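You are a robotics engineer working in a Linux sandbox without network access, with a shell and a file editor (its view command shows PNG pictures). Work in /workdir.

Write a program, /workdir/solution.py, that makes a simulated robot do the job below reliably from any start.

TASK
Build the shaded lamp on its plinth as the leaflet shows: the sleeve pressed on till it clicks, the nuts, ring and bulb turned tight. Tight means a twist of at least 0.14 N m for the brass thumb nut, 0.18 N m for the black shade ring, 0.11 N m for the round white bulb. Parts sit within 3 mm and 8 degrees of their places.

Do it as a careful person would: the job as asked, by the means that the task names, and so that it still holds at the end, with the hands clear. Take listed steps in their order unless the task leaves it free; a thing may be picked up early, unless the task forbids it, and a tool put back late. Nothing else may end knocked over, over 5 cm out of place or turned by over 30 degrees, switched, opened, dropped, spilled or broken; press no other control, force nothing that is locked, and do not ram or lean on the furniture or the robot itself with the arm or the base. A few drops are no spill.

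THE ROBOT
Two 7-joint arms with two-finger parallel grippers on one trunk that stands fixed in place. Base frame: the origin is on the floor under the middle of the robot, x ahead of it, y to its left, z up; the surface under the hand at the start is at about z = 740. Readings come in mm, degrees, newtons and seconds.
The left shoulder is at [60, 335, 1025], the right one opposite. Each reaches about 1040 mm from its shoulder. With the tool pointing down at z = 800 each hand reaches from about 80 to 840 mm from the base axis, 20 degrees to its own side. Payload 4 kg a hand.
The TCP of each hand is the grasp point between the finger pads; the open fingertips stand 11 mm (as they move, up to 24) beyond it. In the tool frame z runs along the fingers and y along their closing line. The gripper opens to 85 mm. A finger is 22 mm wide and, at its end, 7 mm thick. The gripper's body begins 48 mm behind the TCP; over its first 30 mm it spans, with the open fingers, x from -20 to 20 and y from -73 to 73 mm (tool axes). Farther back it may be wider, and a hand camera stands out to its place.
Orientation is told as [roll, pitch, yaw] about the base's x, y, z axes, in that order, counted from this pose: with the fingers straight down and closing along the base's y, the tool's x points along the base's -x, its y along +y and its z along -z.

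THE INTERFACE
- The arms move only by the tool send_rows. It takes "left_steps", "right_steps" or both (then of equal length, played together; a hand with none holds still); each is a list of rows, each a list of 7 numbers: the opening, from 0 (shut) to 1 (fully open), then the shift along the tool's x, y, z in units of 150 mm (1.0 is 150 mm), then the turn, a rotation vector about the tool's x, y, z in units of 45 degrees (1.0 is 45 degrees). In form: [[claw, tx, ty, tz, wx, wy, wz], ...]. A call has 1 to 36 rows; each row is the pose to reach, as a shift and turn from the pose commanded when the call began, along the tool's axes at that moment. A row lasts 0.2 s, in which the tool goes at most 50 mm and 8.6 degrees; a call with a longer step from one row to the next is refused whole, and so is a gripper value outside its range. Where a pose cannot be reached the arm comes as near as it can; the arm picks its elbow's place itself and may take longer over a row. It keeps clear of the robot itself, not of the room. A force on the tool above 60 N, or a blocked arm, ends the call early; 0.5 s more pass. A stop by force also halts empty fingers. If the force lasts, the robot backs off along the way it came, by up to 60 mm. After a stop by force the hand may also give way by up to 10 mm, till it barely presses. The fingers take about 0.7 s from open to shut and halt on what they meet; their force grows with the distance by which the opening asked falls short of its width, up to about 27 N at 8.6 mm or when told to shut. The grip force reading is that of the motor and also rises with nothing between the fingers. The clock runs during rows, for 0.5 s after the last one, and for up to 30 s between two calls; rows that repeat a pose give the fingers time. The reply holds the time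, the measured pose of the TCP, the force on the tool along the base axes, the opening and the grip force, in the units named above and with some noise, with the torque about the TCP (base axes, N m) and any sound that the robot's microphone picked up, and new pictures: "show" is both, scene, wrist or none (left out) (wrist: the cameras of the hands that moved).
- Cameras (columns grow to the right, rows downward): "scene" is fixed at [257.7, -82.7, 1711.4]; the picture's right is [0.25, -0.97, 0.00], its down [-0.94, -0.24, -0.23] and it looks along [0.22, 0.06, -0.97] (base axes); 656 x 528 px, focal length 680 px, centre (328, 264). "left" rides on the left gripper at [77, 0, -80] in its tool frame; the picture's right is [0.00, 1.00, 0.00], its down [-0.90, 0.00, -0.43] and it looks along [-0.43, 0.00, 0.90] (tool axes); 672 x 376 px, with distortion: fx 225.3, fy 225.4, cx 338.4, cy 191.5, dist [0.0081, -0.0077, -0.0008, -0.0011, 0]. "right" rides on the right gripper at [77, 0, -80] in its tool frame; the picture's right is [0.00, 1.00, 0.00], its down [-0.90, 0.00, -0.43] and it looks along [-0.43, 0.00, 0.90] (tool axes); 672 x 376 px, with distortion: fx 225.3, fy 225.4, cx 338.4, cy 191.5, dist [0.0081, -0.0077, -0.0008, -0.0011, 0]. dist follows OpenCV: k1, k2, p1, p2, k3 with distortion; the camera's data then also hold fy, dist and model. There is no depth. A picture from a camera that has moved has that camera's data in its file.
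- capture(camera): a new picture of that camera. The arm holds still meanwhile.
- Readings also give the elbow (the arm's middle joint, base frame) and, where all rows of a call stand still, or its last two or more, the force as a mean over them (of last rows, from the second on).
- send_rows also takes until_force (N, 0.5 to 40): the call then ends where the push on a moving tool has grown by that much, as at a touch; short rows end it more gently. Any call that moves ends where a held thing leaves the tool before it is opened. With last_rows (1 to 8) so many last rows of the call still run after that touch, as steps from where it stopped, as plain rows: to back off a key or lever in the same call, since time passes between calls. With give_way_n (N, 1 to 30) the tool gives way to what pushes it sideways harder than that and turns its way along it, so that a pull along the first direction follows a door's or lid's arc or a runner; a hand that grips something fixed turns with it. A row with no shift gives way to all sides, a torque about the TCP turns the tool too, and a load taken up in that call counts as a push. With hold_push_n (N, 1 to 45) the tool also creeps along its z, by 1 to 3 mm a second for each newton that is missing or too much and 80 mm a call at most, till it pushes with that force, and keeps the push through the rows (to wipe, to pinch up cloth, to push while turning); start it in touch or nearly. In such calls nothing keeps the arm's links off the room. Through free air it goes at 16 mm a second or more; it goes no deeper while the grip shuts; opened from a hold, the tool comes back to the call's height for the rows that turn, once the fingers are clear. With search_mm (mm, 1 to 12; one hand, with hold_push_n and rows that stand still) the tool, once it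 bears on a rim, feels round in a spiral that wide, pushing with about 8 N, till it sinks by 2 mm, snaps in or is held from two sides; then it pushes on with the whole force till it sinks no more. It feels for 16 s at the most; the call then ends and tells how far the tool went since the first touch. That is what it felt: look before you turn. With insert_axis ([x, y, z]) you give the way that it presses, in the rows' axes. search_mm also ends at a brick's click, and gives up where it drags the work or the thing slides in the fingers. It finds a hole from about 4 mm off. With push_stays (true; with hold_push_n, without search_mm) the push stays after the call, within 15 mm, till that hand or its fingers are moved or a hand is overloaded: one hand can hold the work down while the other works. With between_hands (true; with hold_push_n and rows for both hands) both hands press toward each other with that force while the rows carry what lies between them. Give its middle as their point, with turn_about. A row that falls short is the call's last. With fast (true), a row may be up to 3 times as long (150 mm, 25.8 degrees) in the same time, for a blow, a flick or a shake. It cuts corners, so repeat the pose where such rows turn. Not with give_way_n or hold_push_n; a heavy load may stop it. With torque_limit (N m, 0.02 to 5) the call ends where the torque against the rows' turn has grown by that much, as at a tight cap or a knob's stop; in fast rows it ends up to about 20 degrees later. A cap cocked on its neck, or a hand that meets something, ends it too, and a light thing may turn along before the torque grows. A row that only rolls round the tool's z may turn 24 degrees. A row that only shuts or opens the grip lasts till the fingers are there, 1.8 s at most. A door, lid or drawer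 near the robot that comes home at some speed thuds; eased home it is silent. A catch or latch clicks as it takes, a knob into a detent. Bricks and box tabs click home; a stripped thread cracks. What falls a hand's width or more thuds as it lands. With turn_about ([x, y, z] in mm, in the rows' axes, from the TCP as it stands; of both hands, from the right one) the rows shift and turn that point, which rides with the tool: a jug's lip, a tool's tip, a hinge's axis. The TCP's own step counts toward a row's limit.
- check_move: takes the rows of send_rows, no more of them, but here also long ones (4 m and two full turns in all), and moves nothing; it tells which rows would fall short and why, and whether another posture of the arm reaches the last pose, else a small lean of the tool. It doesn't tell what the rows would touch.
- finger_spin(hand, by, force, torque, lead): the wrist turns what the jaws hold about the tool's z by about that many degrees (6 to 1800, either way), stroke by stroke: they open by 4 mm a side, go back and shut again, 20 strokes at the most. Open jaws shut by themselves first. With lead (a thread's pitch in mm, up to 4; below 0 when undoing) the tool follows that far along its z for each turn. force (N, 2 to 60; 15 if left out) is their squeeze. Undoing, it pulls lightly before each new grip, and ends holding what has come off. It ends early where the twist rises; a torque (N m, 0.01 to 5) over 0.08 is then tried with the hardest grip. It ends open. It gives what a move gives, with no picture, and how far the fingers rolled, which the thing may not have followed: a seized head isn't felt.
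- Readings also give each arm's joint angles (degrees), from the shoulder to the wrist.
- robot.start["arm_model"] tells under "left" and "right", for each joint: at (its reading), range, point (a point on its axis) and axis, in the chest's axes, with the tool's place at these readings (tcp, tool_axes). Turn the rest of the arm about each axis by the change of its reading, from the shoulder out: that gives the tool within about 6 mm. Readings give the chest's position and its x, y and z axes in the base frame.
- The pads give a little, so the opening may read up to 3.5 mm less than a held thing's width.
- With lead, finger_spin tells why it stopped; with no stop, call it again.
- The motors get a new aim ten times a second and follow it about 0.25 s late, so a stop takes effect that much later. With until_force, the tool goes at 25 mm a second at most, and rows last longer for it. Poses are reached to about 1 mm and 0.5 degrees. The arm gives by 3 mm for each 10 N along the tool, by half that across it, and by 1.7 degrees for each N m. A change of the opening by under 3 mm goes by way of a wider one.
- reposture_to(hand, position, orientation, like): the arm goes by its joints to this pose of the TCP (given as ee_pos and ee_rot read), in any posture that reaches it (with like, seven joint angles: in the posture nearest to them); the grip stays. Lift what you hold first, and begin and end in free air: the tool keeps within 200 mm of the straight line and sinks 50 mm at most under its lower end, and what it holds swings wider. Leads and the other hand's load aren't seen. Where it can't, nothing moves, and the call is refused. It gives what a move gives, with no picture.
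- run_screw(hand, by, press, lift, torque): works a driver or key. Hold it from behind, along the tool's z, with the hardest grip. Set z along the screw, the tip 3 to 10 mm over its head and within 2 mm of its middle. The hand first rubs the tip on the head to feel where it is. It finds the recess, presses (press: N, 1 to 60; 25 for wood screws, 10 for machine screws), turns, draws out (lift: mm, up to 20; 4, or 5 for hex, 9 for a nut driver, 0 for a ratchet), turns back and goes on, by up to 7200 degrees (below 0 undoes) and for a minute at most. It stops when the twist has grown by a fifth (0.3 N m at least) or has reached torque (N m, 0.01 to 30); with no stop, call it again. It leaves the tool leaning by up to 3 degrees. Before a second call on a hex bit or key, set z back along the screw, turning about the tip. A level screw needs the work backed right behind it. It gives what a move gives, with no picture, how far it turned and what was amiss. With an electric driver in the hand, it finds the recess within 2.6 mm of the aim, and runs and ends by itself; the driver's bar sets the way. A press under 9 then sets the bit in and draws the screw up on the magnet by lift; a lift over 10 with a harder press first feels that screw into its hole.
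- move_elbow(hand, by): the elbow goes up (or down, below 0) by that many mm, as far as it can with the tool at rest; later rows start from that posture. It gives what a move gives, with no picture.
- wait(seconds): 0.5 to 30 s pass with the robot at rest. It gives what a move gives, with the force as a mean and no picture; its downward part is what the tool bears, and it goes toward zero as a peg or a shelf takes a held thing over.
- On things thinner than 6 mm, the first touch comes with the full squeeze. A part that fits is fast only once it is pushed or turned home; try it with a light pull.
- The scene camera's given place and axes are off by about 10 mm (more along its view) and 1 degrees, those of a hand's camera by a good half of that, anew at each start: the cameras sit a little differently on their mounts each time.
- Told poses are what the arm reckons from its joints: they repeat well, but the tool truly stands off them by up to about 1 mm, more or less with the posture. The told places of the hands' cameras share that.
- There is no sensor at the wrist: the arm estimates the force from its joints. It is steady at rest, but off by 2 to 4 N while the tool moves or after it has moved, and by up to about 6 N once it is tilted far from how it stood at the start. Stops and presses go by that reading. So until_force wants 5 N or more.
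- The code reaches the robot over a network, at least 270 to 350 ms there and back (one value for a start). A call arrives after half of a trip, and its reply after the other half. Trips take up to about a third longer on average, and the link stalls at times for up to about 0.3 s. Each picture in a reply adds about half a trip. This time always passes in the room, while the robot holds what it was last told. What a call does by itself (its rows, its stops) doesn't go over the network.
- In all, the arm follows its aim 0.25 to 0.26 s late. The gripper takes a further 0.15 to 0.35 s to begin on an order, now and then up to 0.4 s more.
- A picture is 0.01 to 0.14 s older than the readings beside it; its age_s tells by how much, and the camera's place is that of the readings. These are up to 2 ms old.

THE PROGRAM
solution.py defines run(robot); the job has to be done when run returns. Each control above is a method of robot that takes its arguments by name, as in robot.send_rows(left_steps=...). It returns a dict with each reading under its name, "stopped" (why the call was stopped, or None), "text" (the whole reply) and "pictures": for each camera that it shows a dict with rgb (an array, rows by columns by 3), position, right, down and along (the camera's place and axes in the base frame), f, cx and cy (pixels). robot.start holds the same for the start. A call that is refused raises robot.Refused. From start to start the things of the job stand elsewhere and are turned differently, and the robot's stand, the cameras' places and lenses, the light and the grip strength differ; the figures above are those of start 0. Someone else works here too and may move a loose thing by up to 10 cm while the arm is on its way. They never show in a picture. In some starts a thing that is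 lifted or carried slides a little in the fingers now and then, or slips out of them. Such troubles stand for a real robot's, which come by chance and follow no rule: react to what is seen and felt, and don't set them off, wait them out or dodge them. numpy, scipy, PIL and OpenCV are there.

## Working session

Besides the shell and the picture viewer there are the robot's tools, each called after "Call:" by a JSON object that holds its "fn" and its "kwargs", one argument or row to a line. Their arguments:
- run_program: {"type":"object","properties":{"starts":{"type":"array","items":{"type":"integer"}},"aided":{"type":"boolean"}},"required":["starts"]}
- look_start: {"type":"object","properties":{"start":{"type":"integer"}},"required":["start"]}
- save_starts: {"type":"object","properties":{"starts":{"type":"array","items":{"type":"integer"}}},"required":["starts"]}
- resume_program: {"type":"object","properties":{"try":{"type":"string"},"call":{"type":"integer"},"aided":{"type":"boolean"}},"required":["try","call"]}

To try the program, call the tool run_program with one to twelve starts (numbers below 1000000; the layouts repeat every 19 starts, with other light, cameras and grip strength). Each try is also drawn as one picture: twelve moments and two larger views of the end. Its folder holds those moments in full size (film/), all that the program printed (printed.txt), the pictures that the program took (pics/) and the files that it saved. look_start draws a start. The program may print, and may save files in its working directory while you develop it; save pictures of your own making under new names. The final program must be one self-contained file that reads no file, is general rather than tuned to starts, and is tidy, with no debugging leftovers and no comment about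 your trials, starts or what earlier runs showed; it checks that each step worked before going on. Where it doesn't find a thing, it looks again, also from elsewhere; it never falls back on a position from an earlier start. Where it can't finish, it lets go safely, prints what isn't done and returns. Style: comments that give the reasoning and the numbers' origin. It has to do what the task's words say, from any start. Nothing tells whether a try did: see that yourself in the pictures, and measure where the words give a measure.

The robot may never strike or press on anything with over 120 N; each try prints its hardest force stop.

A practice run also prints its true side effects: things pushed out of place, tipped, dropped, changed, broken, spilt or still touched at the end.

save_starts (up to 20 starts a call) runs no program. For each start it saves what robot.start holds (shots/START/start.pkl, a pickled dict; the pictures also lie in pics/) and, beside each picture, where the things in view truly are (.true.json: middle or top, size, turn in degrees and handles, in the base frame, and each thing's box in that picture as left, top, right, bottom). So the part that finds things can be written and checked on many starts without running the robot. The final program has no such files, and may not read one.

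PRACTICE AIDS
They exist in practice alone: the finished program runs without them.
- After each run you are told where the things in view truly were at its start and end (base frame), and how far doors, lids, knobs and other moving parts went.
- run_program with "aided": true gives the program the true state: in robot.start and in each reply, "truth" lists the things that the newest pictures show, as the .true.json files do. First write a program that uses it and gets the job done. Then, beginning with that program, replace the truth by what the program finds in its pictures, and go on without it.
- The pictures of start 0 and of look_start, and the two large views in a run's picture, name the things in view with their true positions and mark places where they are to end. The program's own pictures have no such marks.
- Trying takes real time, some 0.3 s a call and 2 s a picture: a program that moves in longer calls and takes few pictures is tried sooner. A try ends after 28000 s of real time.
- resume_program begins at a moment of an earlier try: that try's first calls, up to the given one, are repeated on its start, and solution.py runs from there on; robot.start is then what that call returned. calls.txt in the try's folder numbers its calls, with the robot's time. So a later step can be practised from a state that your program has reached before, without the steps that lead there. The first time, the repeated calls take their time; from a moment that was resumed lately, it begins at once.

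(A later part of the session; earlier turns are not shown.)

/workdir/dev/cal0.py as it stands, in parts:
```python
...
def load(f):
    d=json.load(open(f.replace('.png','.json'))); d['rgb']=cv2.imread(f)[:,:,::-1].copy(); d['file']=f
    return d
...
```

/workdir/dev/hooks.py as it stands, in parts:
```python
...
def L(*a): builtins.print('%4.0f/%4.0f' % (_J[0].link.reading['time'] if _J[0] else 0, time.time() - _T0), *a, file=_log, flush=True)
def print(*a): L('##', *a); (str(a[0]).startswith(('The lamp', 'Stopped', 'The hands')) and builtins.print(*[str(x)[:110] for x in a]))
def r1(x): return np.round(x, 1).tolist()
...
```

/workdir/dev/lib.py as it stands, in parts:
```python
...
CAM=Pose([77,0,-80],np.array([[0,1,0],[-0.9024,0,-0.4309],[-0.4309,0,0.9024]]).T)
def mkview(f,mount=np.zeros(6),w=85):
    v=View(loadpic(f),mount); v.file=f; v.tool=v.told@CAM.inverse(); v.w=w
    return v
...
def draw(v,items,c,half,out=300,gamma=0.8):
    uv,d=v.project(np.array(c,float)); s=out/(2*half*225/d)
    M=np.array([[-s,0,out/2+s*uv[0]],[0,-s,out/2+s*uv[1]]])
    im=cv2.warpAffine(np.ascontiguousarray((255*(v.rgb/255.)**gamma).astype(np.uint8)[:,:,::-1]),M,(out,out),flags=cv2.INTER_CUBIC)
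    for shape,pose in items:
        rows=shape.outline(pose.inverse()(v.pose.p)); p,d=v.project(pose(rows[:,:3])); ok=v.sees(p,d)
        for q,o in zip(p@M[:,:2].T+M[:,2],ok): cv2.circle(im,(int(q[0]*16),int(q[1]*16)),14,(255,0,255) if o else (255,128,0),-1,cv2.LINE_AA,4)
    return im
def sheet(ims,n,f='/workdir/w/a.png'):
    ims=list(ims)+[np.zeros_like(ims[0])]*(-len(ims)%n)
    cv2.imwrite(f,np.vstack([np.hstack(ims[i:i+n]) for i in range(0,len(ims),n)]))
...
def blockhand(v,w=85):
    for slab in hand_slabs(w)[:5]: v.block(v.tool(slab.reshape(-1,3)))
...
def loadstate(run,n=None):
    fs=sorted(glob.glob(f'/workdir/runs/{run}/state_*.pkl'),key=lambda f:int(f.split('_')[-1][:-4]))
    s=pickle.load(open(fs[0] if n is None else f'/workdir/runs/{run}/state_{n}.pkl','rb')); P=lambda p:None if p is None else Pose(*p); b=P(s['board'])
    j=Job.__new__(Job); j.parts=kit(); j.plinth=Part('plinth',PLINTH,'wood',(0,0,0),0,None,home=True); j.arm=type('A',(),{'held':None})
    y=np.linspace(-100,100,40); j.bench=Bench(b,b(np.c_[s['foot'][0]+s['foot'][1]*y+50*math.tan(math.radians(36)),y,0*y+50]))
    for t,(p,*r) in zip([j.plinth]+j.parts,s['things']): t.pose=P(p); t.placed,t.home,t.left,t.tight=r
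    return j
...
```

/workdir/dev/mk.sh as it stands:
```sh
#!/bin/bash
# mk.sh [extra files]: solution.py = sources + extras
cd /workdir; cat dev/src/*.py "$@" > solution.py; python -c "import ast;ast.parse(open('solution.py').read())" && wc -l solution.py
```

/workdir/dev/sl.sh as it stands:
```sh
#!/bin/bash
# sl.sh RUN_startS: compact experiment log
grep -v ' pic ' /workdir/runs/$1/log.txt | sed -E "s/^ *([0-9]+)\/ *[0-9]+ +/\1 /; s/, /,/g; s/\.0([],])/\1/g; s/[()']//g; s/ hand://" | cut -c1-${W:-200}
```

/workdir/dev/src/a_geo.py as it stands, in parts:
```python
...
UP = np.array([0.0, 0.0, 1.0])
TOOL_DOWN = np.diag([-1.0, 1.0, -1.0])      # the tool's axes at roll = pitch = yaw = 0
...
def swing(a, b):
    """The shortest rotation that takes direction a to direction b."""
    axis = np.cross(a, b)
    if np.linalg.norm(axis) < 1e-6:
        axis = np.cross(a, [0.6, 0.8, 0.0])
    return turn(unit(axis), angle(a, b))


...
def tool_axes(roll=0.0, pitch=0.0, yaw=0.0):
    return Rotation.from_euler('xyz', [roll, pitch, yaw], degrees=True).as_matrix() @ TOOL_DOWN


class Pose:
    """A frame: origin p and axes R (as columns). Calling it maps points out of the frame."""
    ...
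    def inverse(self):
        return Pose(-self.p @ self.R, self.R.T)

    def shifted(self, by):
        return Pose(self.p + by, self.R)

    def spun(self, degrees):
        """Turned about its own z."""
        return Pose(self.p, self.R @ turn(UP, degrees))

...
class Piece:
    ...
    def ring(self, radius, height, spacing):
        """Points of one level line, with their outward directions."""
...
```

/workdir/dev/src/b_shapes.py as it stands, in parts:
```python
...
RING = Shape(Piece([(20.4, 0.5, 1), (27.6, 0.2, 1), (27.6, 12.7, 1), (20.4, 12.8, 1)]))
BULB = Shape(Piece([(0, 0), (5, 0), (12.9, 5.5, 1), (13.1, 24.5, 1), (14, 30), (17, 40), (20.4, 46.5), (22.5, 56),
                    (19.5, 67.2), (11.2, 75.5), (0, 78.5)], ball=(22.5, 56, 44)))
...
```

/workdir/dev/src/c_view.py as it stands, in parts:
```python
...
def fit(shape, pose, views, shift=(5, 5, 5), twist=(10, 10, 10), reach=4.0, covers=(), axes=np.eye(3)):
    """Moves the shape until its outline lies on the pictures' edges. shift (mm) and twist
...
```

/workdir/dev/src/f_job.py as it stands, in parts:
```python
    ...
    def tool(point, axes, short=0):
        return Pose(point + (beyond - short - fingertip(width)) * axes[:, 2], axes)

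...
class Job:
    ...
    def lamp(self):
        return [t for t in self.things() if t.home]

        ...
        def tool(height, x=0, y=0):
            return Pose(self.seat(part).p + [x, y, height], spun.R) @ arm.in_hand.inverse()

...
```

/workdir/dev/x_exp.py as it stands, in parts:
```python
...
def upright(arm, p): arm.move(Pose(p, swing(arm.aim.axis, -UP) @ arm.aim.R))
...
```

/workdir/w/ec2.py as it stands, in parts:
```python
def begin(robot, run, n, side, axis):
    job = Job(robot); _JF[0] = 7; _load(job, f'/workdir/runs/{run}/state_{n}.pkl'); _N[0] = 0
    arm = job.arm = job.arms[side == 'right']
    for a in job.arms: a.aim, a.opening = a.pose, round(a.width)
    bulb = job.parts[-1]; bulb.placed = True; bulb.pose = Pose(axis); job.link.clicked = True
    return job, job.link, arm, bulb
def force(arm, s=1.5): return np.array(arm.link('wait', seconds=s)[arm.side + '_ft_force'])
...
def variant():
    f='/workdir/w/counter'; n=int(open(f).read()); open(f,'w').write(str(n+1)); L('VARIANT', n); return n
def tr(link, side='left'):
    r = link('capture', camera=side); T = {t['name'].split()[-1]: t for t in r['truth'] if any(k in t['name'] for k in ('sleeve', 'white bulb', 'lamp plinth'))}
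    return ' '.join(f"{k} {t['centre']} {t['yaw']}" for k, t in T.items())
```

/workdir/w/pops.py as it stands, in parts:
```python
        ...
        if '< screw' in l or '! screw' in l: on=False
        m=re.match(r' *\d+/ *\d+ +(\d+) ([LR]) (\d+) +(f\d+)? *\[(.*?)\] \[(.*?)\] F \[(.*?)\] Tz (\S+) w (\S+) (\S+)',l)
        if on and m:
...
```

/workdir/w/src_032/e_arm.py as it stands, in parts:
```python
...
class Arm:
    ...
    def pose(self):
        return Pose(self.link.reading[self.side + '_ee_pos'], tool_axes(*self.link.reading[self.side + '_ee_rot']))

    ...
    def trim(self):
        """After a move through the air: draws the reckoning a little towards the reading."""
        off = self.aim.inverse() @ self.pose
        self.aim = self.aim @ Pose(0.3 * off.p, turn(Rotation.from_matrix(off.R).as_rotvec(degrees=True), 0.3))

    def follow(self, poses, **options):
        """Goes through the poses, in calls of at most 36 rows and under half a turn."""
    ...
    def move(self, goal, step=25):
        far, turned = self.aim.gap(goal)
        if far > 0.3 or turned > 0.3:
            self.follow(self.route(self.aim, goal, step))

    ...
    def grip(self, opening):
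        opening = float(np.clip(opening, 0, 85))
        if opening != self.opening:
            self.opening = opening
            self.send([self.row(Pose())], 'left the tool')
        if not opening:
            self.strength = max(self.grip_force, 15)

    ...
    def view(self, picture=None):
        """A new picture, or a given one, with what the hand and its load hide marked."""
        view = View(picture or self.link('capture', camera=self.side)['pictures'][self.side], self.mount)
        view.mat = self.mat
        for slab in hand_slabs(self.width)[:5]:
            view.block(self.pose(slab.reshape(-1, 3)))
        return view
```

View /workdir/w/a.png

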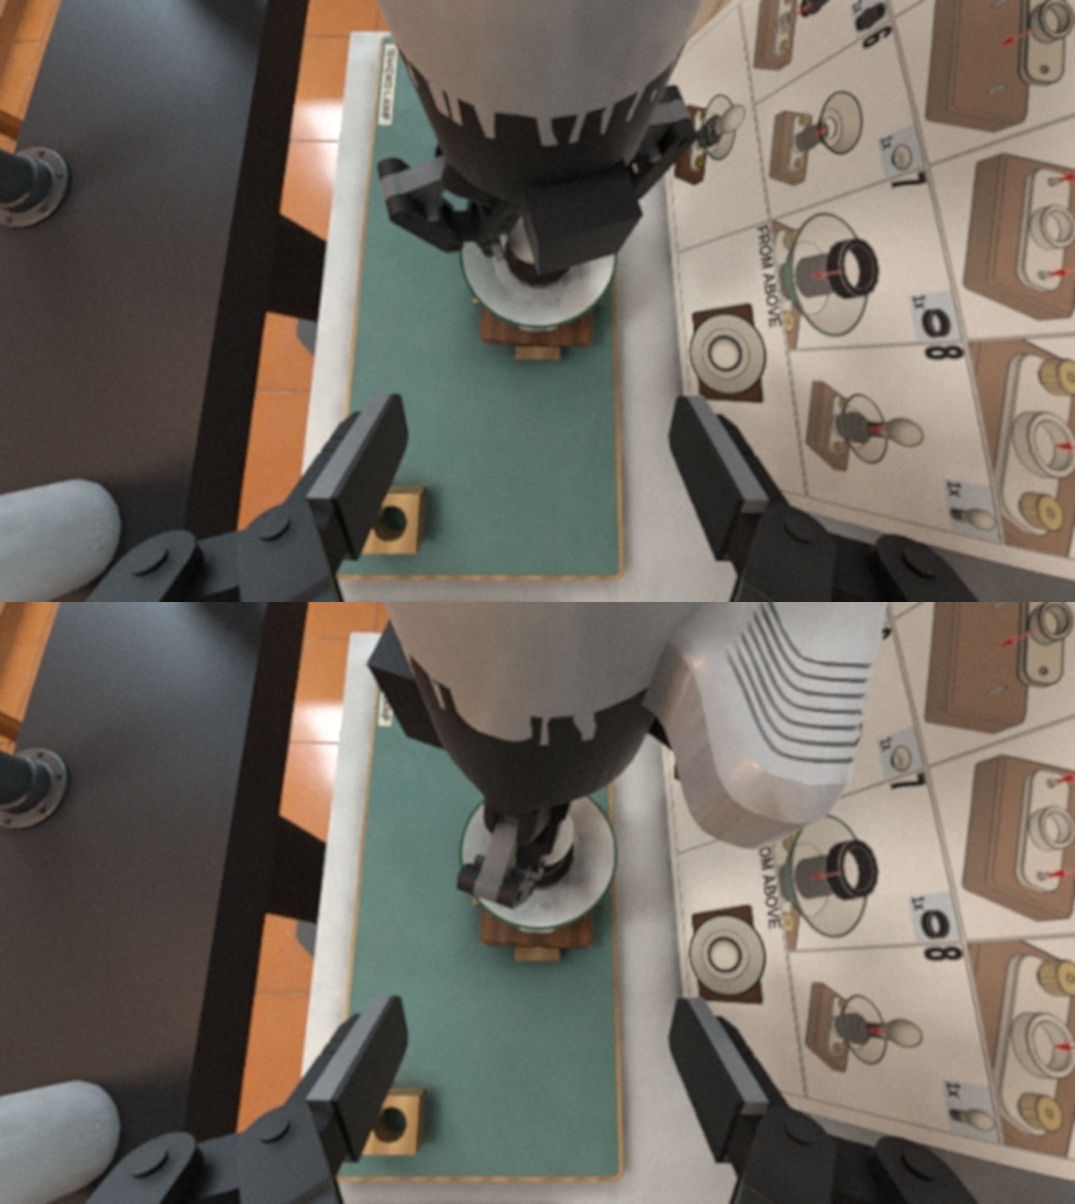

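```bash
cd /workdir; ls runs/034_start170/pics | grep left.png | tr '\n' ' '; cat > w/q6.py <<'E'
exec(open('/workdir/dev/lib.py').read())
s=pickle.load(open('/workdir/runs/033_start170/state_429.pkl','rb')); m,mat=s['arms'][0][:2]
j=loadstate('033_start170',429)
V=[]
for f in sorted(glob.glob('/workdir/runs/034_start170/pics/*_left.png')):
    v=mkview(f,m); v.mat=mat; blockhand(v,52); V.append(v)
print(len(V))
ims=[]; ring=j.parts[-2]; bulb=j.parts[-1]; bulb.pose=Pose([476.1,-90.4,808.3])
for v in V[:8]:
    p,share,_=fit(BULB,bulb.pose,[v],(2,2,0.05),(0.01,)*3,3,j.lamp())
    r,sh,n=fit(RING,ring.pose,[v],(2,2,0.05),(0.01,)*3,3,[bulb]+[t for t in j.lamp() if t is not ring])
    print(v.file[-12:],p.p.round(2),round(share,2),r.p.round(2),round(sh,2),round(n))
    ims.append(draw(v,[(BULB,p),(RING,r)],p(35*UP),42,400))
sheet(ims,4)
E
python w/q6.py
```

```text
521_left.png 529_left.png 538_left.png 546_left.png 554_left.png 562_left.png 571_left.png 580_left.png 8
521_left.png [476.35 -90.16 808.3 ] 0.56 [476.35 -90.29 806.9 ] 0.54 148
529_left.png [476.59 -90.44 808.3 ] 0.56 [476.35 -90.54 806.9 ] 0.53 148
538_left.png [476.03 -90.91 808.3 ] 0.51 [476.04 -90.67 806.9 ] 0.58 145
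546_left.png [476.19 -90.92 808.3 ] 0.54 [476.07 -90.94 806.9 ] 0.54 148
554_left.png [475.9  -90.64 808.31] 0.57 [475.93 -90.34 806.9 ] 0.54 147
562_left.png [475.94 -90.69 808.3 ] 0.58 [476.06 -90.27 806.89] 0.59 147
571_left.png [475.44 -90.48 808.29] 0.38 [475.86 -90.31 806.89] 0.61 147
580_left.png [475.88 -89.98 808.29] 0.42 [476.3  -90.02 806.9 ] 0.56 147
```

View /workdir/w/a.png

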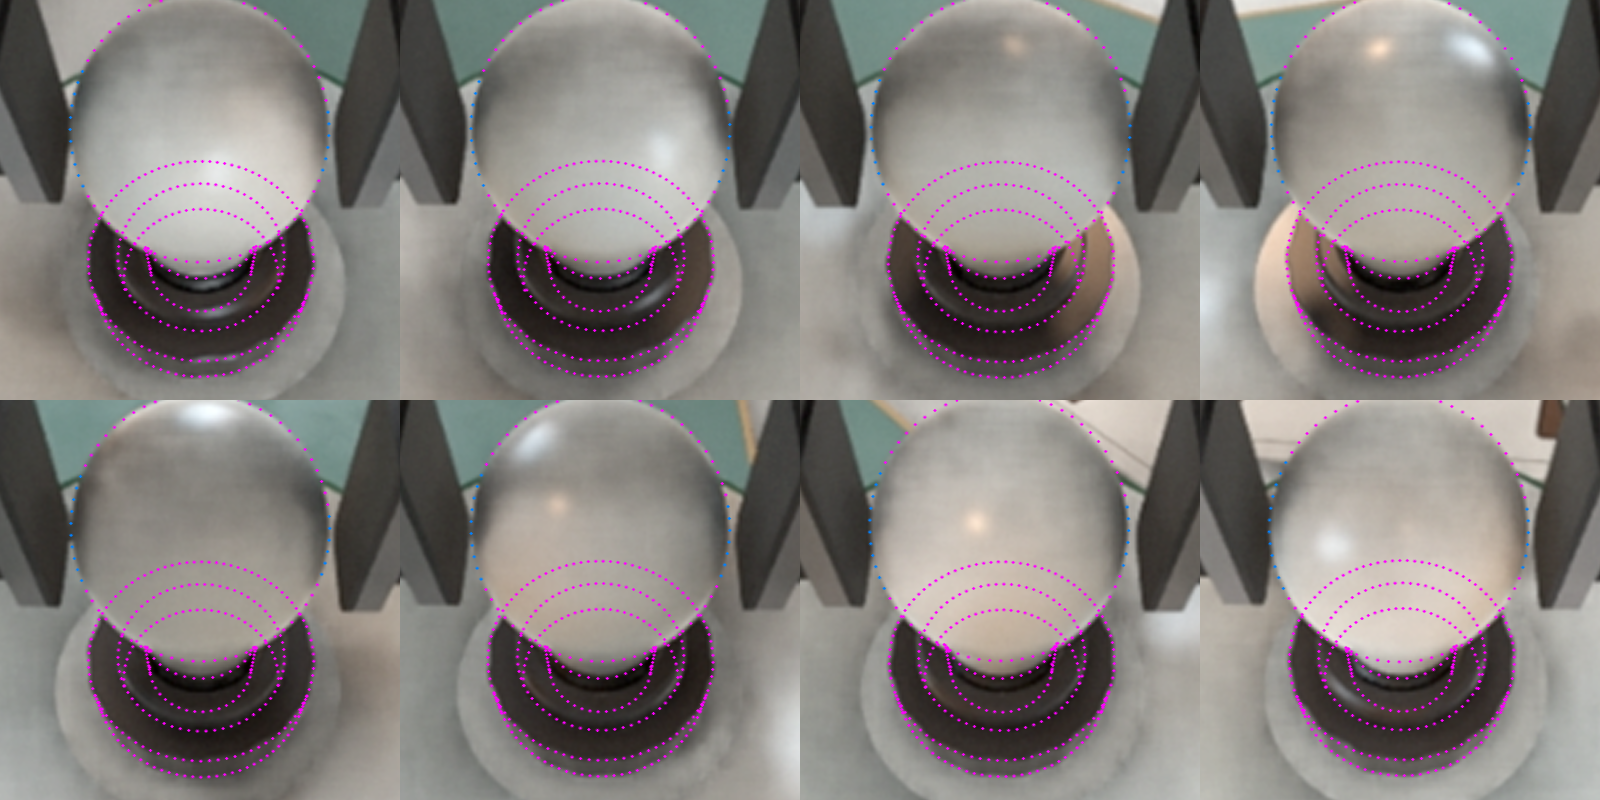

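```bash
cd /workdir; cat > w/e13.py <<'E'
def _run(robot):
    job, link, arm, bulb = begin(robot, '033_start170', 429, 'left', [476.12, -90.38, 808.3])
    home = np.array([476.12, -90.38, 873.9]); ring = job.parts[-2]
    def see():
        v = arm.view(); p = fit(BULB, bulb.pose, [v], (2, 2, 0.05), (0.01,) * 3, 3, job.lamp())[0]
        r = fit(RING, ring.pose, [v], (2, 2, 0.05), (0.01,) * 3, 3, [bulb] + [t for t in job.lamp() if t is not ring])[0]
        return f'hand {r1(arm.pose.p)} ball {np.round(p.p[:2], 2)} ring {np.round(r.p[:2], 2)} ytool {arm.pose.inverse()(p(56 * UP))[1]:.2f} {arm.pose.inverse()(r(10 * UP))[1]:.2f}'
    for roll in (107, 180):
        arm.roll(roll); arm.trim()
        for dy in (0, 0.6, 1.2, 0, -0.6):
            arm.follow([Pose(home + [0, dy, 0], swing(arm.aim.axis, -UP) @ arm.aim.R)])
            L('OPEN  ', dy, see()); F0 = force(arm, 3); arm.grip(43.6); F1 = force(arm, 3)
            L('CLOSED', dy, see(), 'dF', r1(F1 - F0), 'N', arm.grip_force, link.clicked); arm.grip(52)
            if not link.clicked: return
E
dev/mk.sh dev/hooks.py dev/x_exp.py w/ec2.py w/e13.py
```

```text
1774 solution.py
```

Call:
{"fn": "resume_program", "kwargs": {
  "try": "033_start170",
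  "call": 466
}}

```text
start 170: the program ran to its end; ended at 1066 s after 72 calls; force stops 0; side effects: none; picture: runs/037_start170/film.png
truly, at the start (base frame, mm): porcelain lamp holder middle [500.0, 95.0, 759.0], turned -90.0 degrees; contact insert middle [281.0, -147.0, 749.0], turned -61.0 degrees; enamel lamp shade middle [500.0, -281.0, 763.0], turned 83.0 degrees; brass thumb nut middle [307.0, 159.0, 758.0], turned -178.0 degrees; brass thumb nut middle [397.0, 23.0, 758.0], turned 162.0 degrees; black holder sleeve middle [313.0, -218.0, 772.0], turned 28.0 degrees; black shade ring middle [372.0, -98.0, 758.0], turned 135.0 degrees; round white bulb middle [314.0, -301.0, 791.0], turned 125.0 degrees; orange pin keeper middle [435.0, -413.0, 758.0], turned -90.0 degrees; flat mains blade middle [445.0, -471.0, 766.0], turned -90.0 degrees; flat mains blade middle [445.0, -509.0, 766.0], turned -90.0 degrees; green circuit board middle [365.0, -475.0, 766.0], turned -90.0 degrees; shaded lamp leaflet middle [705.0, -65.0, 873.0], turned -88.0 degrees; lamp plinth middle [475.0, -90.0, 769.0], turned -90.0 degrees; night light leaflet middle [654.0, -605.0, 873.0], turned -90.0 degrees; night light back shell middle [441.0, -605.0, 783.0], turned -90.0 degrees
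truly, at the end (base frame, mm): porcelain lamp holder middle [475.0, -90.0, 781.0], turned -92.0 degrees; enamel lamp shade middle [475.0, -91.0, 816.0], turned 127.0 degrees; black holder sleeve middle [475.0, -90.0, 808.0], turned 12.0 degrees; black shade ring middle [475.0, -90.0, 813.0], turned 112.0 degrees; round white bulb middle [475.0, -90.0, 847.0], turned 138.0 degrees; lamp plinth middle [475.0, -90.0, 769.0], turned -91.0 degrees; shaded lamp work board middle [425.0, -90.0, 757.0], turned -90.0 degrees; shaded lamp leaflet middle [705.0, -65.0, 873.0], turned -88.0 degrees; flat mains blade middle [445.0, -471.0, 766.0], turned -90.0 degrees; green circuit board middle [365.0, -475.0, 766.0], turned -90.0 degrees; flat mains blade middle [445.0, -509.0, 766.0], turned -90.0 degrees; orange pin keeper middle [435.0, -413.0, 758.0], turned -90.0 degrees; night light back shell middle [441.0, -605.0, 783.0], turned -90.0 degrees; night light work board middle [400.0, -605.0, 759.0], turned -90.0 degrees; black panda ear middle [324.0, -655.0, 763.0], turned -90.0 degrees; panda eye middle [378.0, -685.0, 761.0], turned -90.0 degrees
```

```bash
cd /workdir; W=230 dev/sl.sh 037_start170 | grep -E 'OPEN|CLOSED|pop|Err'
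```

```text
933 OPEN   0 hand [475.9,-90.4,874.1] ball [476.31 -90.78] ring [476.24 -90.75] ytool 0.41 0.56
943 CLOSED 0 hand [475.9,-90.1,873.9] ball [476.24 -90.87] ring [476.1  -90.85] ytool 0.80 0.96 dF [0,1.4,0.3] N 0.5 True
946 OPEN   0.6 hand [475.9,-90.1,873.9] ball [476.28 -90.88] ring [476.13 -90.89] ytool 0.81 0.99
956 CLOSED 0.6 hand [476.5,-89.6,874.1] ball [476.15 -90.59] ring [476.04 -90.66] ytool 1.02 1.26 dF [-0.3,-1.3,0.7] N 1.8 True
959 OPEN   1.2 hand [475.9,-89,873.4] ball [476.29 -90.58] ring [476.16 -90.63] ytool 1.61 1.83
968 CLOSED 1.2 hand [476.2,-89.4,873.7] ball [476.47 -90.35] ring [476.21 -90.4 ] ytool 0.96 1.10 dF [-2.2,-1.7,0.1] N 1.9 True
972 OPEN   0 hand [476.1,-90.8,873.5] ball [476.56 -90.59] ring [476.54 -90.57] ytool -0.19 -0.13
982 CLOSED 0 hand [476.1,-90.1,873.6] ball [476.57 -90.94] ring [476.39 -90.82] ytool 0.87 0.92 dF [-0.2,2,0.4] N 1.7 True
985 OPEN   -0.6 hand [476.1,-90.1,873.6] ball [476.58 -90.88] ring [476.43 -90.85] ytool 0.82 0.96
995 CLOSED -0.6 hand [476,-90.4,873.6] ball [476.61 -91.04] ring [476.38 -90.98] ytool 0.67 0.78 dF [-0.9,1,0.1] N 1.0 True
1002 OPEN   0 hand [476.2,-91.2,873.9] ball [476.15 -89.96] ring [476.58 -90.12] ytool 1.24 1.08
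1012 CLOSED 0 hand [477.2,-90.1,874] ball [475.89 -90.09] ring [476.41 -90.25] ytool 0.00 -0.16 dF [-0.7,-0.5,0.5] N 1.0 True
1015 OPEN   0.6 hand [476.1,-89.3,873.9] ball [476.   -89.85] ring [476.53 -89.93] ytool -0.55 -0.63
1025 CLOSED 0.6 hand [476.1,-89.6,874.2] ball [475.93 -89.61] ring [476.4  -89.77] ytool 0.01 -0.08 dF [-0.7,-0.7,0.3] N 2.0 True
1028 OPEN   1.2 hand [476.1,-89.6,874.2] ball [475.95 -89.66] ring [476.41 -89.79] ytool -0.04 -0.09
1038 CLOSED 1.2 hand [476.3,-89.5,873.9] ball [475.79 -89.47] ring [476.31 -89.64] ytool 0.06 0.05 dF [1.4,-0.9,1] N 2.0 True
1041 OPEN   0 hand [476.4,-91,874.2] ball [475.89 -89.63] ring [476.44 -89.78] ytool 1.37 1.21
1051 CLOSED 0 hand [476.3,-90,874.3] ball [475.93 -89.8 ] ring [476.37 -89.94] ytool 0.18 -0.04 dF [0.4,1.5,0.1] N 2.0 True
1054 OPEN   -0.6 hand [476.3,-90,874.3] ball [475.9  -89.84] ring [476.36 -89.93] ytool 0.14 -0.04
1064 CLOSED -0.6 hand [476.6,-90.5,874.2] ball [476.04 -89.99] ring [476.44 -90.08] ytool 0.47 0.21 dF [0.1,1.7,1.6] N 1.2 True
```

```bash
cd /workdir; cat > w/q7.py <<'E'
exec(open('/workdir/dev/lib.py').read())
fs=sorted(glob.glob('/workdir/runs/037_start170/pics/*_left.png'))
print(open(fs[0].replace('.png','.json')).read())
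L=[l for l in open('/workdir/runs/037_start170/log.txt')]
poses=[]
for i,l in enumerate(L):
    if ' pic ' in l:
        m=re.search(r'\[(.*?)\] \[(.*?)\] F',[x for x in L[:i] if ' F [' in x][-1]); poses.append(Pose(eval(m[1]),tool_axes(*eval(m[2]))))
ims=[]
for f,p in zip(fs,poses):
    v=mkview(f); o=p.inverse()@v.told; print(f[-12:],o.p.round(2),Rotation.from_matrix(CAM.R.T@o.R).as_rotvec(degrees=True).round(2))
for k in (1,3,7,11,13,17):
    im=cv2.imread(fs[k])[60:260,230:450]; ims.append(cv2.resize(im,None,fx=2.5,fy=2.5,interpolation=cv2.INTER_CUBIC))
sheet(ims,3)
E
python w/q7.py
```

```text
{"position": [553.0, -91.6, 953.8], "right": [-0.0056, -1.0, -0.0038], "down": [-0.9022, 0.0034, 0.4313], "along": [-0.4313, 0.0059, -0.9022], "f": 225.3, "cx": 338.4, "cy": 191.5, "fy": 225.4, "dist": [0.0081, -0.0077, -0.0008, -0.0011, 0], "model": "radial", "age_s": 0.119}
521_left.png [ 76.96   0.65 -79.84] [ 0.07 -0.07  0.1 ]
525_left.png [ 76.96   0.75 -80.24] [ 0.07 -0.1   0.08]
528_left.png [ 76.96   0.75 -80.24] [ 0.07 -0.1   0.08]
532_left.png [ 77.06   0.55 -80.24] [ 0.06 -0.03  0.12]
535_left.png [ 77.06   0.35 -80.14] [ 0.07 -0.02  0.1 ]
539_left.png [ 76.93   0.46 -80.07] [ 0.13 -0.06  0.02]
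542_left.png [ 77.32   0.45 -80.17] [ 0.13 -0.08  0.01]
547_left.png [ 77.46   0.75 -80.24] [ 0.04 -0.09  0.1 ]
550_left.png [ 77.46   0.75 -80.24] [ 0.04 -0.09  0.1 ]
554_left.png [ 77.32   0.75 -80.37] [ 0.12 -0.1   0.05]
558_left.png [ 76.78  -0.2  -79.83] [-0.05 -0.07  0.05]
562_left.png [ 77.28  -0.6  -80.03] [-0.06 -0.04  0.05]
565_left.png [ 76.78  -0.3  -80.23] [-0.05 -0.06  0.04]
569_left.png [ 76.88  -0.34 -80.03] [-0.05 -0.02  0.06]
572_left.png [ 76.88  -0.34 -80.03] [-0.05 -0.02  0.06]
577_left.png [ 76.84  -0.38 -80.17] [0.03 0.04 0.06]
580_left.png [ 76.86  -0.37 -79.63] [ 0.05 -0.02  0.12]
584_left.png [ 76.9   -0.43 -79.8 ] [-0.06 -0.05  0.11]
587_left.png [ 76.9   -0.43 -79.8 ] [-0.05 -0.05  0.11]
591_left.png [ 77.    -0.49 -80.3 ] [-0.05 -0.04  0.08]
```

```bash
cd /workdir; cat > w/q7.py <<'E'
exec(open('/workdir/dev/lib.py').read())
s=pickle.load(open('/workdir/runs/033_start170/state_429.pkl','rb')); m,mat=s['arms'][0][:2]; j=loadstate('033_start170',429)
fs=sorted(glob.glob('/workdir/runs/037_start170/pics/*_left.png'))
L=[l for l in open('/workdir/runs/037_start170/log.txt') if 'OPEN' in l or 'CLOSED' in l]
for f,l in zip(fs,L):
    v=mkview(f,m); blockhand(v,52 if 'OPEN' in l else 45)
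    hand=np.array(eval(re.search(r'hand (\[.*?\])',l)[1]))
    p=fit(BULB,Pose([476.1,-90.4,808.3]),[v],(2,2,0.05),(0.01,)*3,3,j.lamp())[0]
    print(l.split()[2:4],'tool-from-cam - hand',(v.tool.p-hand).round(2),'ball in cam-tool',v.tool.inverse()(p(56*UP)).round(2))
E
python w/q7.py; cat > w/q8.py <<'E'
exec(open('/workdir/dev/lib.py').read())
for run in sys.argv[1:]:
  L=[l for l in open(f'/workdir/runs/{run}/log.txt')]
  for side in ('left','right'):
    fs=sorted(glob.glob(f'/workdir/runs/{run}/pics/*_{side}.json')); fs=[f for f in fs if '000_' not in f]; poses=[]; last=None
    for l in L:
        m=re.search(r' \d+ '+side[0].upper()+r' .*?\[(.*?)\] \[(.*?)\] F',l)
        if m: last=Pose(eval(m[1]),tool_axes(*eval(m[2])))
        if ' pic '+side in l: poses.append(last)
    A=[];B=[];W=[]
    for f,p in zip(fs,poses):
        d=json.load(open(f)); R=np.array([d['right'],d['down'],d['along']]).T@CAM.R.T
        A.append(np.c_[R,np.eye(3)]); B.append(d['position']-p.p); W.append(Rotation.from_matrix(R@p.R.T).as_rotvec(degrees=True))
    x=np.linalg.lstsq(np.vstack(A),np.concatenate(B),rcond=None)[0]; r=np.array(B)-np.array(A)@x
    print(run,side,len(fs),len(poses),'tool',x[:3].round(2),'world',x[3:].round(2),'res',np.median(abs(r),0).round(2),'rot',np.mean(W,0).round(2),np.std(W,0).round(2))
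E
python w/q8.py 033_start170 033_start159 033_start163 033_start169 031_start114
```

```text
['OPEN', '0'] tool-from-cam - hand [ 0.07 -0.46 -0.26] ball in cam-tool [ 0.36 -0.04  9.54]
['CLOSED', '0'] tool-from-cam - hand [ 0.07 -0.52  0.14] ball in cam-tool [0.26 0.27 9.74]
['OPEN', '0.6'] tool-from-cam - hand [ 0.07 -0.52  0.14] ball in cam-tool [0.31 0.3  9.74]
['CLOSED', '0.6'] tool-from-cam - hand [ 0.15 -0.42  0.15] ball in cam-tool [-0.49  0.6   9.95]
['OPEN', '1.2'] tool-from-cam - hand [ 0.17 -0.24  0.04] ball in cam-tool [0.24 1.37 9.13]
['CLOSED', '1.2'] tool-from-cam - hand [ 0.1  -0.34 -0.1 ] ball in cam-tool [0.19 0.62 9.3 ]
['OPEN', '0'] tool-from-cam - hand [ 0.51 -0.29 -0.01] ball in cam-tool [-0.04 -0.48  9.2 ]
['CLOSED', '0'] tool-from-cam - hand [ 0.52 -0.52  0.18] ball in cam-tool [-0.05  0.34  9.48]
['OPEN', '-0.6'] tool-from-cam - hand [ 0.52 -0.53  0.18] ball in cam-tool [-0.02  0.29  9.48]
['CLOSED', '-0.6'] tool-from-cam - hand [ 0.49 -0.54  0.21] ball in cam-tool [0.12 0.13 9.51]
['OPEN', '0'] tool-from-cam - hand [ 0.29 -0.35 -0.1 ] ball in cam-tool [0.34 1.61 9.51]
['CLOSED', '0'] tool-from-cam - hand [-0.2  -0.7   0.11] ball in cam-tool [1.09 0.71 9.83]
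['OPEN', '0.6'] tool-from-cam - hand [ 0.29 -0.44  0.3 ] ball in cam-tool [ 0.33 -0.07  9.91]
['CLOSED', '0.6'] tool-from-cam - hand [ 0.19 -0.42  0.1 ] ball in cam-tool [ 0.35  0.42 10.01]
['OPEN', '1.2'] tool-from-cam - hand [ 0.19 -0.42  0.1 ] ball in cam-tool [ 0.35  0.41 10.01]
['CLOSED', '1.2'] tool-from-cam - hand [ 0.12 -0.34  0.13] ball in cam-tool [0.61 0.38 9.74]
['OPEN', '0'] tool-from-cam - hand [ 0.07 -0.48 -0.43] ball in cam-tool [0.64 1.89 9.48]
['CLOSED', '0'] tool-from-cam - hand [ 0.18 -0.59 -0.12] ball in cam-tool [0.56 0.76 9.89]
['OPEN', '-0.6'] tool-from-cam - hand [ 0.18 -0.59 -0.13] ball in cam-tool [0.6  0.79 9.88]
['CLOSED', '-0.6'] tool-from-cam - hand [ 0.07 -0.61  0.37] ball in cam-tool [ 0.63  1.08 10.28]
033_start170 left 122 122 tool [ 77.    -0.08 -79.88] world [ 0.21 -0.49  0.16] res [0.17 0.15 0.21] rot [-0.01 -0.03 -0.09] [0.09 0.09 0.11]
033_start170 right 59 59 tool [ 77.09  -0.12 -80.08] world [ 0.3  -0.05 -0.13] res [0.22 0.15 0.13] rot [ 0.06 -0.05 -0.06] [0.09 0.11 0.09]
033_start159 left 83 83 tool [ 7.694e+01 -3.000e-02 -7.980e+01] world [0.25 0.53 0.21] res [0.17 0.18 0.21] rot [ 0.06 -0.07 -0.09] [0.09 0.09 0.06]
033_start159 right 135 135 tool [ 7.698e+01 -7.000e-02 -7.999e+01] world [-0.16  0.25 -0.01] res [0.2  0.17 0.25] rot [ 0.11 -0.08 -0.06] [0.08 0.1  0.1 ]
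033_start163 left 44 44 tool [ 7.699e+01  6.000e-02 -8.005e+01] world [-0.22  0.49  0.08] res [0.14 0.17 0.15] rot [-0.05  0.05 -0.06] [0.07 0.12 0.08]
033_start163 right 94 94 tool [ 7.700e+01 -7.000e-02 -8.001e+01] world [-0.38 -0.05 -0.03] res [0.2  0.19 0.25] rot [-0.    0.07 -0.04] [0.09 0.1  0.08]
033_start169 left 95 95 tool [ 77.02  -0.   -79.98] world [-0.46 -0.08 -0.  ] res [0.19 0.18 0.14] rot [-0.03  0.    0.02] [0.09 0.12 0.08]
033_start169 right 76 76 tool [ 7.694e+01  2.000e-02 -7.978e+01] world [-0.01 -0.24  0.18] res [0.16 0.16 0.11] rot [0.01 0.01 0.04] [0.1  0.11 0.06]
031_start114 left 81 81 tool [ 7.711e+01  4.000e-02 -7.980e+01] world [-0.34  0.25  0.22] res [0.14 0.21 0.24] rot [-0.04 -0.04 -0.  ] [0.09 0.1  0.07]
031_start114 right 36 36 tool [ 76.84   0.1  -79.34] world [-0.24 -0.11  0.65] res [0.15 0.16 0.15] rot [ 0.02 -0.02  0.02] [0.07 0.1  0.08]
```

```bash
cd /workdir
cat > w/q8.py <<'E'
exec(open('/workdir/dev/lib.py').read())
for run in sorted(glob.glob('/workdir/runs/03[13]_start*')):
  L=[l for l in open(f'{run}/log.txt')]; out=[]
  if not any('> screw bulb' in l for l in L): continue
  j=loadstate(run.split('/')[-1])
  fs={s:[f for f in sorted(glob.glob(f'{run}/pics/*_{s}.json')) if '000_' not in f] for s in ('left','right')}; last={}; on=False; D=[]; scr=False
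  for l in L:
        m=re.search(r' \d+ ([LR]) .*?\[(.*?)\] \[(.*?)\] F',l)
        if m: last[m[1]]=np.array(eval(m[2]))
        if '> screw bulb' in l: scr=True
        if '< screw' in l: scr=False
        if '> find_axis bulb' in l and scr: on=True; D=[]
        m=re.search(' pic (\w+)',l)
        if m:
            d=json.load(open(fs[m[1]].pop(0))); R=np.array([d['right'],d['down'],d['along']]).T@CAM.R.T
            if on: D.append(d['position']-R@CAM.p-last[m[1][0].upper()])
        if '< find_axis' in l and on: on=False; out.append(str((np.mean(D,0)@j.plinth.pose.R)[:2].round(2)))
        if 'heard: pop' in l and scr: out.append('POP')
  print(run[-3:],*out)
E
python w/q8.py
```

```text
114 [-0.1   0.37]
116 [-0.78  0.54] POP [-0.18  0.32]
117 [ 0.33 -0.  ] POP [0.67 0.31]
130 [32.71  7.83]
156 [-0.69 -0.03] POP [-0.4  -0.09]
159 [ 0.25 -0.04] POP [0.82 0.65] POP
161 [ 0.25 -0.01] POP [-0.26 -0.48]
163 [-0.05  0.14] POP [-0.2   0.25] POP [ 0.05 -0.02]
165 [-0.72  0.44] POP [-0.47  0.3 ] POP [-0.59  0.59]
166 [-0.37  0.73] POP [-0.39  0.13]
167 [ 0.26 -0.41] POP [ 0.4  -0.37]
169 [-0.21  0.54]
170 [-0.57 -0.18] POP [-0.47 -0.12] POP [-0.64 -0.05] POP [-0.15 -0.12] POP/workdir/w/q8.py:13: SyntaxWarning: invalid escape sequence '\w'
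  m=re.search(' pic (\w+)',l)
```

```bash
cd /workdir; cat > w/e13.py <<'E'
def _run(robot):
    job, link, arm, bulb = begin(robot, '033_start170', 429, 'left', [476.12, -90.38, 808.3])
    n = variant(); home = np.array([476.12, -90.38, 873.9]); z = 0
    opening, lift, first = [(42.2, 3, 30), (42.2, 2, 30), (41.5, 4, 45)][n]
    out = []
    for k, (deg, off) in enumerate([(260, (0, 0)), (290, (0, -0.5)), (-290, (0, 1.0)), (290, (0.7, 0)), (-290, (0, -1.0)), (290, (0, 1.6)), (-290, (1.3, 0)), (290, (0, -1.6))]):
        arm.grip(opening); N = arm.grip_force; c0 = link.clicked
        if k == 0: arm.roll(first, 3.6); z -= first / 100
        F0 = force(arm, 1)
        arm.move(arm.aim.shifted(lift * UP)); F1 = force(arm, 1); L('LIFT', r1(F1 - F0), tr(link))
        arm.move(arm.aim.shifted([*off, 0]))
        arm.roll(deg, 3.6); c1 = link.clicked; F2 = force(arm, 1); L('STROKE', k, deg, off, 'N', N, arm.grip_force, r1(F2 - F0), c0, c1, tr(link))
        z -= deg / 100; upright(arm, home + z * UP); F3 = force(arm, 1); arm.grip(52); L('DOWN', r1(F3 - force(arm, 1)), link.clicked)
        out.append((c0, c1, link.clicked))
        if not link.clicked: break
        if k == 0: arm.roll((-135 - arm.wound) / 0.9); arm.trim(); upright(arm, home + z * UP)
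    builtins.print('variant', n, 'strokes', k, out[-1])
E
echo 0 > w/counter; dev/mk.sh dev/hooks.py dev/x_exp.py w/ec2.py w/e13.py
```

```text
1777 solution.py
```

Call:
{"fn": "resume_program", "kwargs": {
  "try": "033_start170",
  "call": 466,
  "aided": true
}}

```text
start 170: the program ran to its end; ended at 952 s after 13 calls; force stops 0; side effects: none; picture: runs/038_start170/film.png
truly, at the start (base frame, mm): porcelain lamp holder middle [500.0, 95.0, 759.0], turned -90.0 degrees; contact insert middle [281.0, -147.0, 749.0], turned -61.0 degrees; enamel lamp shade middle [500.0, -281.0, 763.0], turned 83.0 degrees; brass thumb nut middle [307.0, 159.0, 758.0], turned -178.0 degrees; brass thumb nut middle [397.0, 23.0, 758.0], turned 162.0 degrees; black holder sleeve middle [313.0, -218.0, 772.0], turned 28.0 degrees; black shade ring middle [372.0, -98.0, 758.0], turned 135.0 degrees; round white bulb middle [314.0, -301.0, 791.0], turned 125.0 degrees; orange pin keeper middle [435.0, -413.0, 758.0], turned -90.0 degrees; flat mains blade middle [445.0, -471.0, 766.0], turned -90.0 degrees; flat mains blade middle [445.0, -509.0, 766.0], turned -90.0 degrees; green circuit board middle [365.0, -475.0, 766.0], turned -90.0 degrees; shaded lamp leaflet middle [705.0, -65.0, 873.0], turned -88.0 degrees; lamp plinth middle [475.0, -90.0, 769.0], turned -90.0 degrees; night light leaflet middle [654.0, -605.0, 873.0], turned -90.0 degrees; night light back shell middle [441.0, -605.0, 783.0], turned -90.0 degrees
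truly, at the end (base frame, mm): porcelain lamp holder middle [476.0, -90.0, 781.0], turned -92.0 degrees; enamel lamp shade middle [476.0, -90.0, 816.0], turned -49.0 degrees; black holder sleeve middle [475.0, -90.0, 808.0], turned -163.0 degrees; black shade ring middle [475.0, -90.0, 813.0], turned -63.0 degrees; round white bulb middle [475.0, -90.0, 845.0], turned -151.0 degrees; lamp plinth middle [475.0, -90.0, 769.0], turned -91.0 degrees; shaded lamp work board middle [425.0, -90.0, 757.0], turned -90.0 degrees; shaded lamp leaflet middle [705.0, -65.0, 873.0], turned -88.0 degrees; flat mains blade middle [445.0, -471.0, 766.0], turned -90.0 degrees; green circuit board middle [365.0, -475.0, 766.0], turned -90.0 degrees; flat mains blade middle [445.0, -509.0, 766.0], turned -90.0 degrees; orange pin keeper middle [435.0, -413.0, 758.0], turned -90.0 degrees; night light back shell middle [441.0, -605.0, 783.0], turned -90.0 degrees; night light work board middle [400.0, -605.0, 759.0], turned -90.0 degrees; black panda ear middle [324.0, -655.0, 763.0], turned -90.0 degrees; panda eye middle [378.0, -685.0, 761.0], turned -90.0 degrees
variant 0 strokes 0 (True, False, False)
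```

```bash
cd /workdir; W=230 dev/sl.sh 038_start170 | grep -E 'LIFT|STROKE|DOWN|pop|Err'
```

```text
937 LIFT [0.2,-0.1,-5.6] sleeve [475,-90,808] 12.0 bulb [475,-90,846] 108.0 plinth [475,-90,769] -91.0
943 7 L 22  [476.2,-90.5,874.4] [-0.1,0,-3.3] F [0.5,0.7,3.3] Tz -0.08 w 44.9 3.7 j []  [heard: pop]
945 STROKE 0 260 0,0 N 3.5 3.7 [0.5,1,1.8] True False sleeve [475,-91,809] -163.0 bulb [475,-91,846] -152.0 plinth [475,-90,769] -91.0
952 DOWN [-0.2,1.9,2.8] False
```

```bash
cd /workdir; grep -l reposture w/e[0-9]*.py; grep -h -B2 -A3 reposture runs/02[4567]_start114/log.txt | cut -c1-230 | head -50; grep -n -B3 -A8 reposture w/e[6-9].py | head -60
```

```text
w/e6.py
 786/   4    1 R 1  [575.8, -40.2, 874.6] [0.0, 0.1, -74.8] F [0.4, 0.4, 1.3] Tz -0.28 w 52.8 0.1 j [52]  
 786/   4      joints [9.0, 54.6, -46.0, 66.8, 37.7, 72.9, 52.5]
 792/  10    2 R reposture_to  [576.3, -39.8, 875.0] [0.3, 0.0, 15.3] F [0.8, 0.0, 2.9] Tz -0.1 w 52.8 0.0 j [142]  
 792/  10      joints [8.6, 54.9, -47.0, 66.7, 38.4, 73.2, 142.3]
 805/  22    3 R reposture_to  [576.3, -39.7, 875.6] [-0.2, -0.2, 135.5] F [2.2, -0.3, 2.5] Tz -0.21 w 52.8 0.1 j [-96]  
 805/  22      joints [10.0, 53.5, -42.8, 66.8, 34.8, 71.8, -95.5]
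 818/  35    4 R reposture_to  [576.4, -40.0, 875.4] [0.5, 0.0, 15.2] F [0.4, 0.0, 0.9] Tz -0.23 w 52.8 0.0 j [144]  
 818/  35      joints [9.8, 53.7, -43.2, 66.8, 35.0, 71.9, 144.2]
 824/  40    5 R reposture_to  [576.5, -40.1, 875.8] [0.0, 0.4, -74.7] F [2.0, -1.8, 0.9] Tz -0.18 w 52.8 0.1 j [54]  
 824/  40      joints [9.9, 53.6, -42.9, 66.7, 34.8, 71.9, 54.5]
 825/  42    6 R 2  [575.4, -39.9, 874.1] [-0.1, 0.0, -90.1] F [1.6, 0.7, 0.8] Tz -0.19 w 52.8 0.0 j [40]  
 825/  42 offset -90 3.5
w/e6.py-11-def jroll(arm, deg):
w/e6.py-12-    g = arm.link.reading; j = list(g[arm.side + '_joint angles']); j[6] += arm.out * deg
w/e6.py-13-    goal = arm.pose.spun(deg); rot = Rotation.from_matrix(goal.R @ TOOL_DOWN.T).as_euler('xyz', degrees=True)
w/e6.py:14:    arm.link('reposture_to', hand=arm.side, position=goal.p.tolist(), orientation=rot.tolist(), like=j); arm.aim = arm.pose
w/e6.py-15-    L('     joints', arm.link.reading[arm.side + '_joint angles'])
w/e6.py-16-def _run(robot):
w/e6.py-17-    job, link, arm = exp_begin(robot, 'right'); _JF[0] = 6
w/e6.py-18-    upright(arm, [*AX, 874]); L('     joints', link.reading['right_joint angles'])
w/e6.py-19-    for d in (-90, 240, -240, 90): safe(jroll, arm, d)
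w/e6.py-20-    for yaw in (-90, -180):
w/e6.py-21-        for sign in (1, -1):
w/e6.py-22-            arm.move(Pose([*AX, 874], tool_axes(yaw=yaw))); base = arm.aim
```

```bash
cd /workdir; cat > w/e13.py <<'E'
def jroll(arm, deg):
    g = arm.link.reading; j = list(g[arm.side + '_joint angles']); j[6] += arm.out * deg
    goal = arm.aim.spun(deg); rot = Rotation.from_matrix(goal.R @ TOOL_DOWN.T).as_euler('xyz', degrees=True)
    arm.link('reposture_to', hand=arm.side, position=goal.p.tolist(), orientation=rot.tolist(), like=j); arm.aim = goal
    L('     joints', arm.link.reading[arm.side + '_joint angles'])
def _run(robot):
    job, link, arm, bulb = begin(robot, '033_start170', 429, 'left', [476.12, -90.38, 808.3])
    n = variant(); home = np.array([476.0, -90.0, 873.9])
    way, rate, first = [((0, -1), 12, 167), ((0, 1), 12, 167), ((-1, 0), 12, 257), ((1, 0), 12, 257), ((0, -1), 4, 167), ((0, -1), 0, 167)][n]
    upright(arm, home + 2 * UP); upright(arm, home)
    arm.grip(43.3); arm.roll(first, 3.6); off = -1
    turnit = lambda d: arm.roll(d, 3.6, rate) if rate else jroll(arm, d)
    if link.clicked:
        base = arm.aim.p.copy()
        for off in (0, 0.35, 0.7, 1.05, 1.4, 1.75, 2.1, 2.5, 3):
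            arm.follow([Pose(base + np.r_[way, 0] * off, arm.aim.R)])
            turnit(-120); c = link.clicked; p = r1(arm.pose.p)
            if c: turnit(120)
            L('OFF', way, off, rate, c, link.clicked, p, r1(arm.pose.p), arm.grip_force)
            if not link.clicked: break
    builtins.print('variant', n, way, rate, 'popped at', off, link.clicked)
E
echo 0 > w/counter; dev/mk.sh dev/hooks.py dev/x_exp.py w/ec2.py w/e13.py
```

```text
1781 solution.py
```

Call:
{"fn": "resume_program", "kwargs": {
  "try": "033_start170",
  "call": 466
}}

```text
start 170: the program ran to its end; ended at 968 s after 18 calls; force stops 0; side effects: lamp bulb is still touched; picture: runs/039_start170/film.png
truly, at the start (base frame, mm): porcelain lamp holder middle [500.0, 95.0, 759.0], turned -90.0 degrees; contact insert middle [281.0, -147.0, 749.0], turned -61.0 degrees; enamel lamp shade middle [500.0, -281.0, 763.0], turned 83.0 degrees; brass thumb nut middle [307.0, 159.0, 758.0], turned -178.0 degrees; brass thumb nut middle [397.0, 23.0, 758.0], turned 162.0 degrees; black holder sleeve middle [313.0, -218.0, 772.0], turned 28.0 degrees; black shade ring middle [372.0, -98.0, 758.0], turned 135.0 degrees; round white bulb middle [314.0, -301.0, 791.0], turned 125.0 degrees; orange pin keeper middle [435.0, -413.0, 758.0], turned -90.0 degrees; flat mains blade middle [445.0, -471.0, 766.0], turned -90.0 degrees; flat mains blade middle [445.0, -509.0, 766.0], turned -90.0 degrees; green circuit board middle [365.0, -475.0, 766.0], turned -90.0 degrees; shaded lamp leaflet middle [705.0, -65.0, 873.0], turned -88.0 degrees; lamp plinth middle [475.0, -90.0, 769.0], turned -90.0 degrees; night light leaflet middle [654.0, -605.0, 873.0],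 turned -90.0 degrees; night light back shell middle [441.0, -605.0, 783.0], turned -90.0 degrees
truly, at the end (base frame, mm): porcelain lamp holder middle [475.0, -90.0, 781.0], turned -92.0 degrees; enamel lamp shade middle [476.0, -92.0, 817.0], turned -161.0 degrees; brass thumb nut middle [476.0, -44.0, 786.0], turned -110.0 degrees; black holder sleeve middle [475.0, -91.0, 809.0], turned 84.0 degrees; black shade ring middle [475.0, -91.0, 814.0], turned -176.0 degrees; round white bulb middle [475.0, -92.0, 847.0], turned 93.0 degrees; lamp plinth middle [475.0, -90.0, 769.0], turned -91.0 degrees; shaded lamp work board middle [425.0, -90.0, 757.0], turned -90.0 degrees; shaded lamp leaflet middle [705.0, -65.0, 873.0], turned -88.0 degrees; flat mains blade middle [445.0, -471.0, 766.0], turned -90.0 degrees; green circuit board middle [365.0, -475.0, 766.0], turned -90.0 degrees; flat mains blade middle [445.0, -509.0, 766.0], turned -90.0 degrees; orange pin keeper middle [435.0, -413.0, 758.0], turned -90.0 degrees; night light back shell middle [441.0, -605.0, 783.0], turned -90.0 degrees; night light work board middle [400.0, -605.0, 759.0], turned -90.0 degrees; black panda ear middle [324.0, -655.0, 763.0], turned -90.0 degrees
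variant 0 (0, -1) 12 popped at 1.4 False
```

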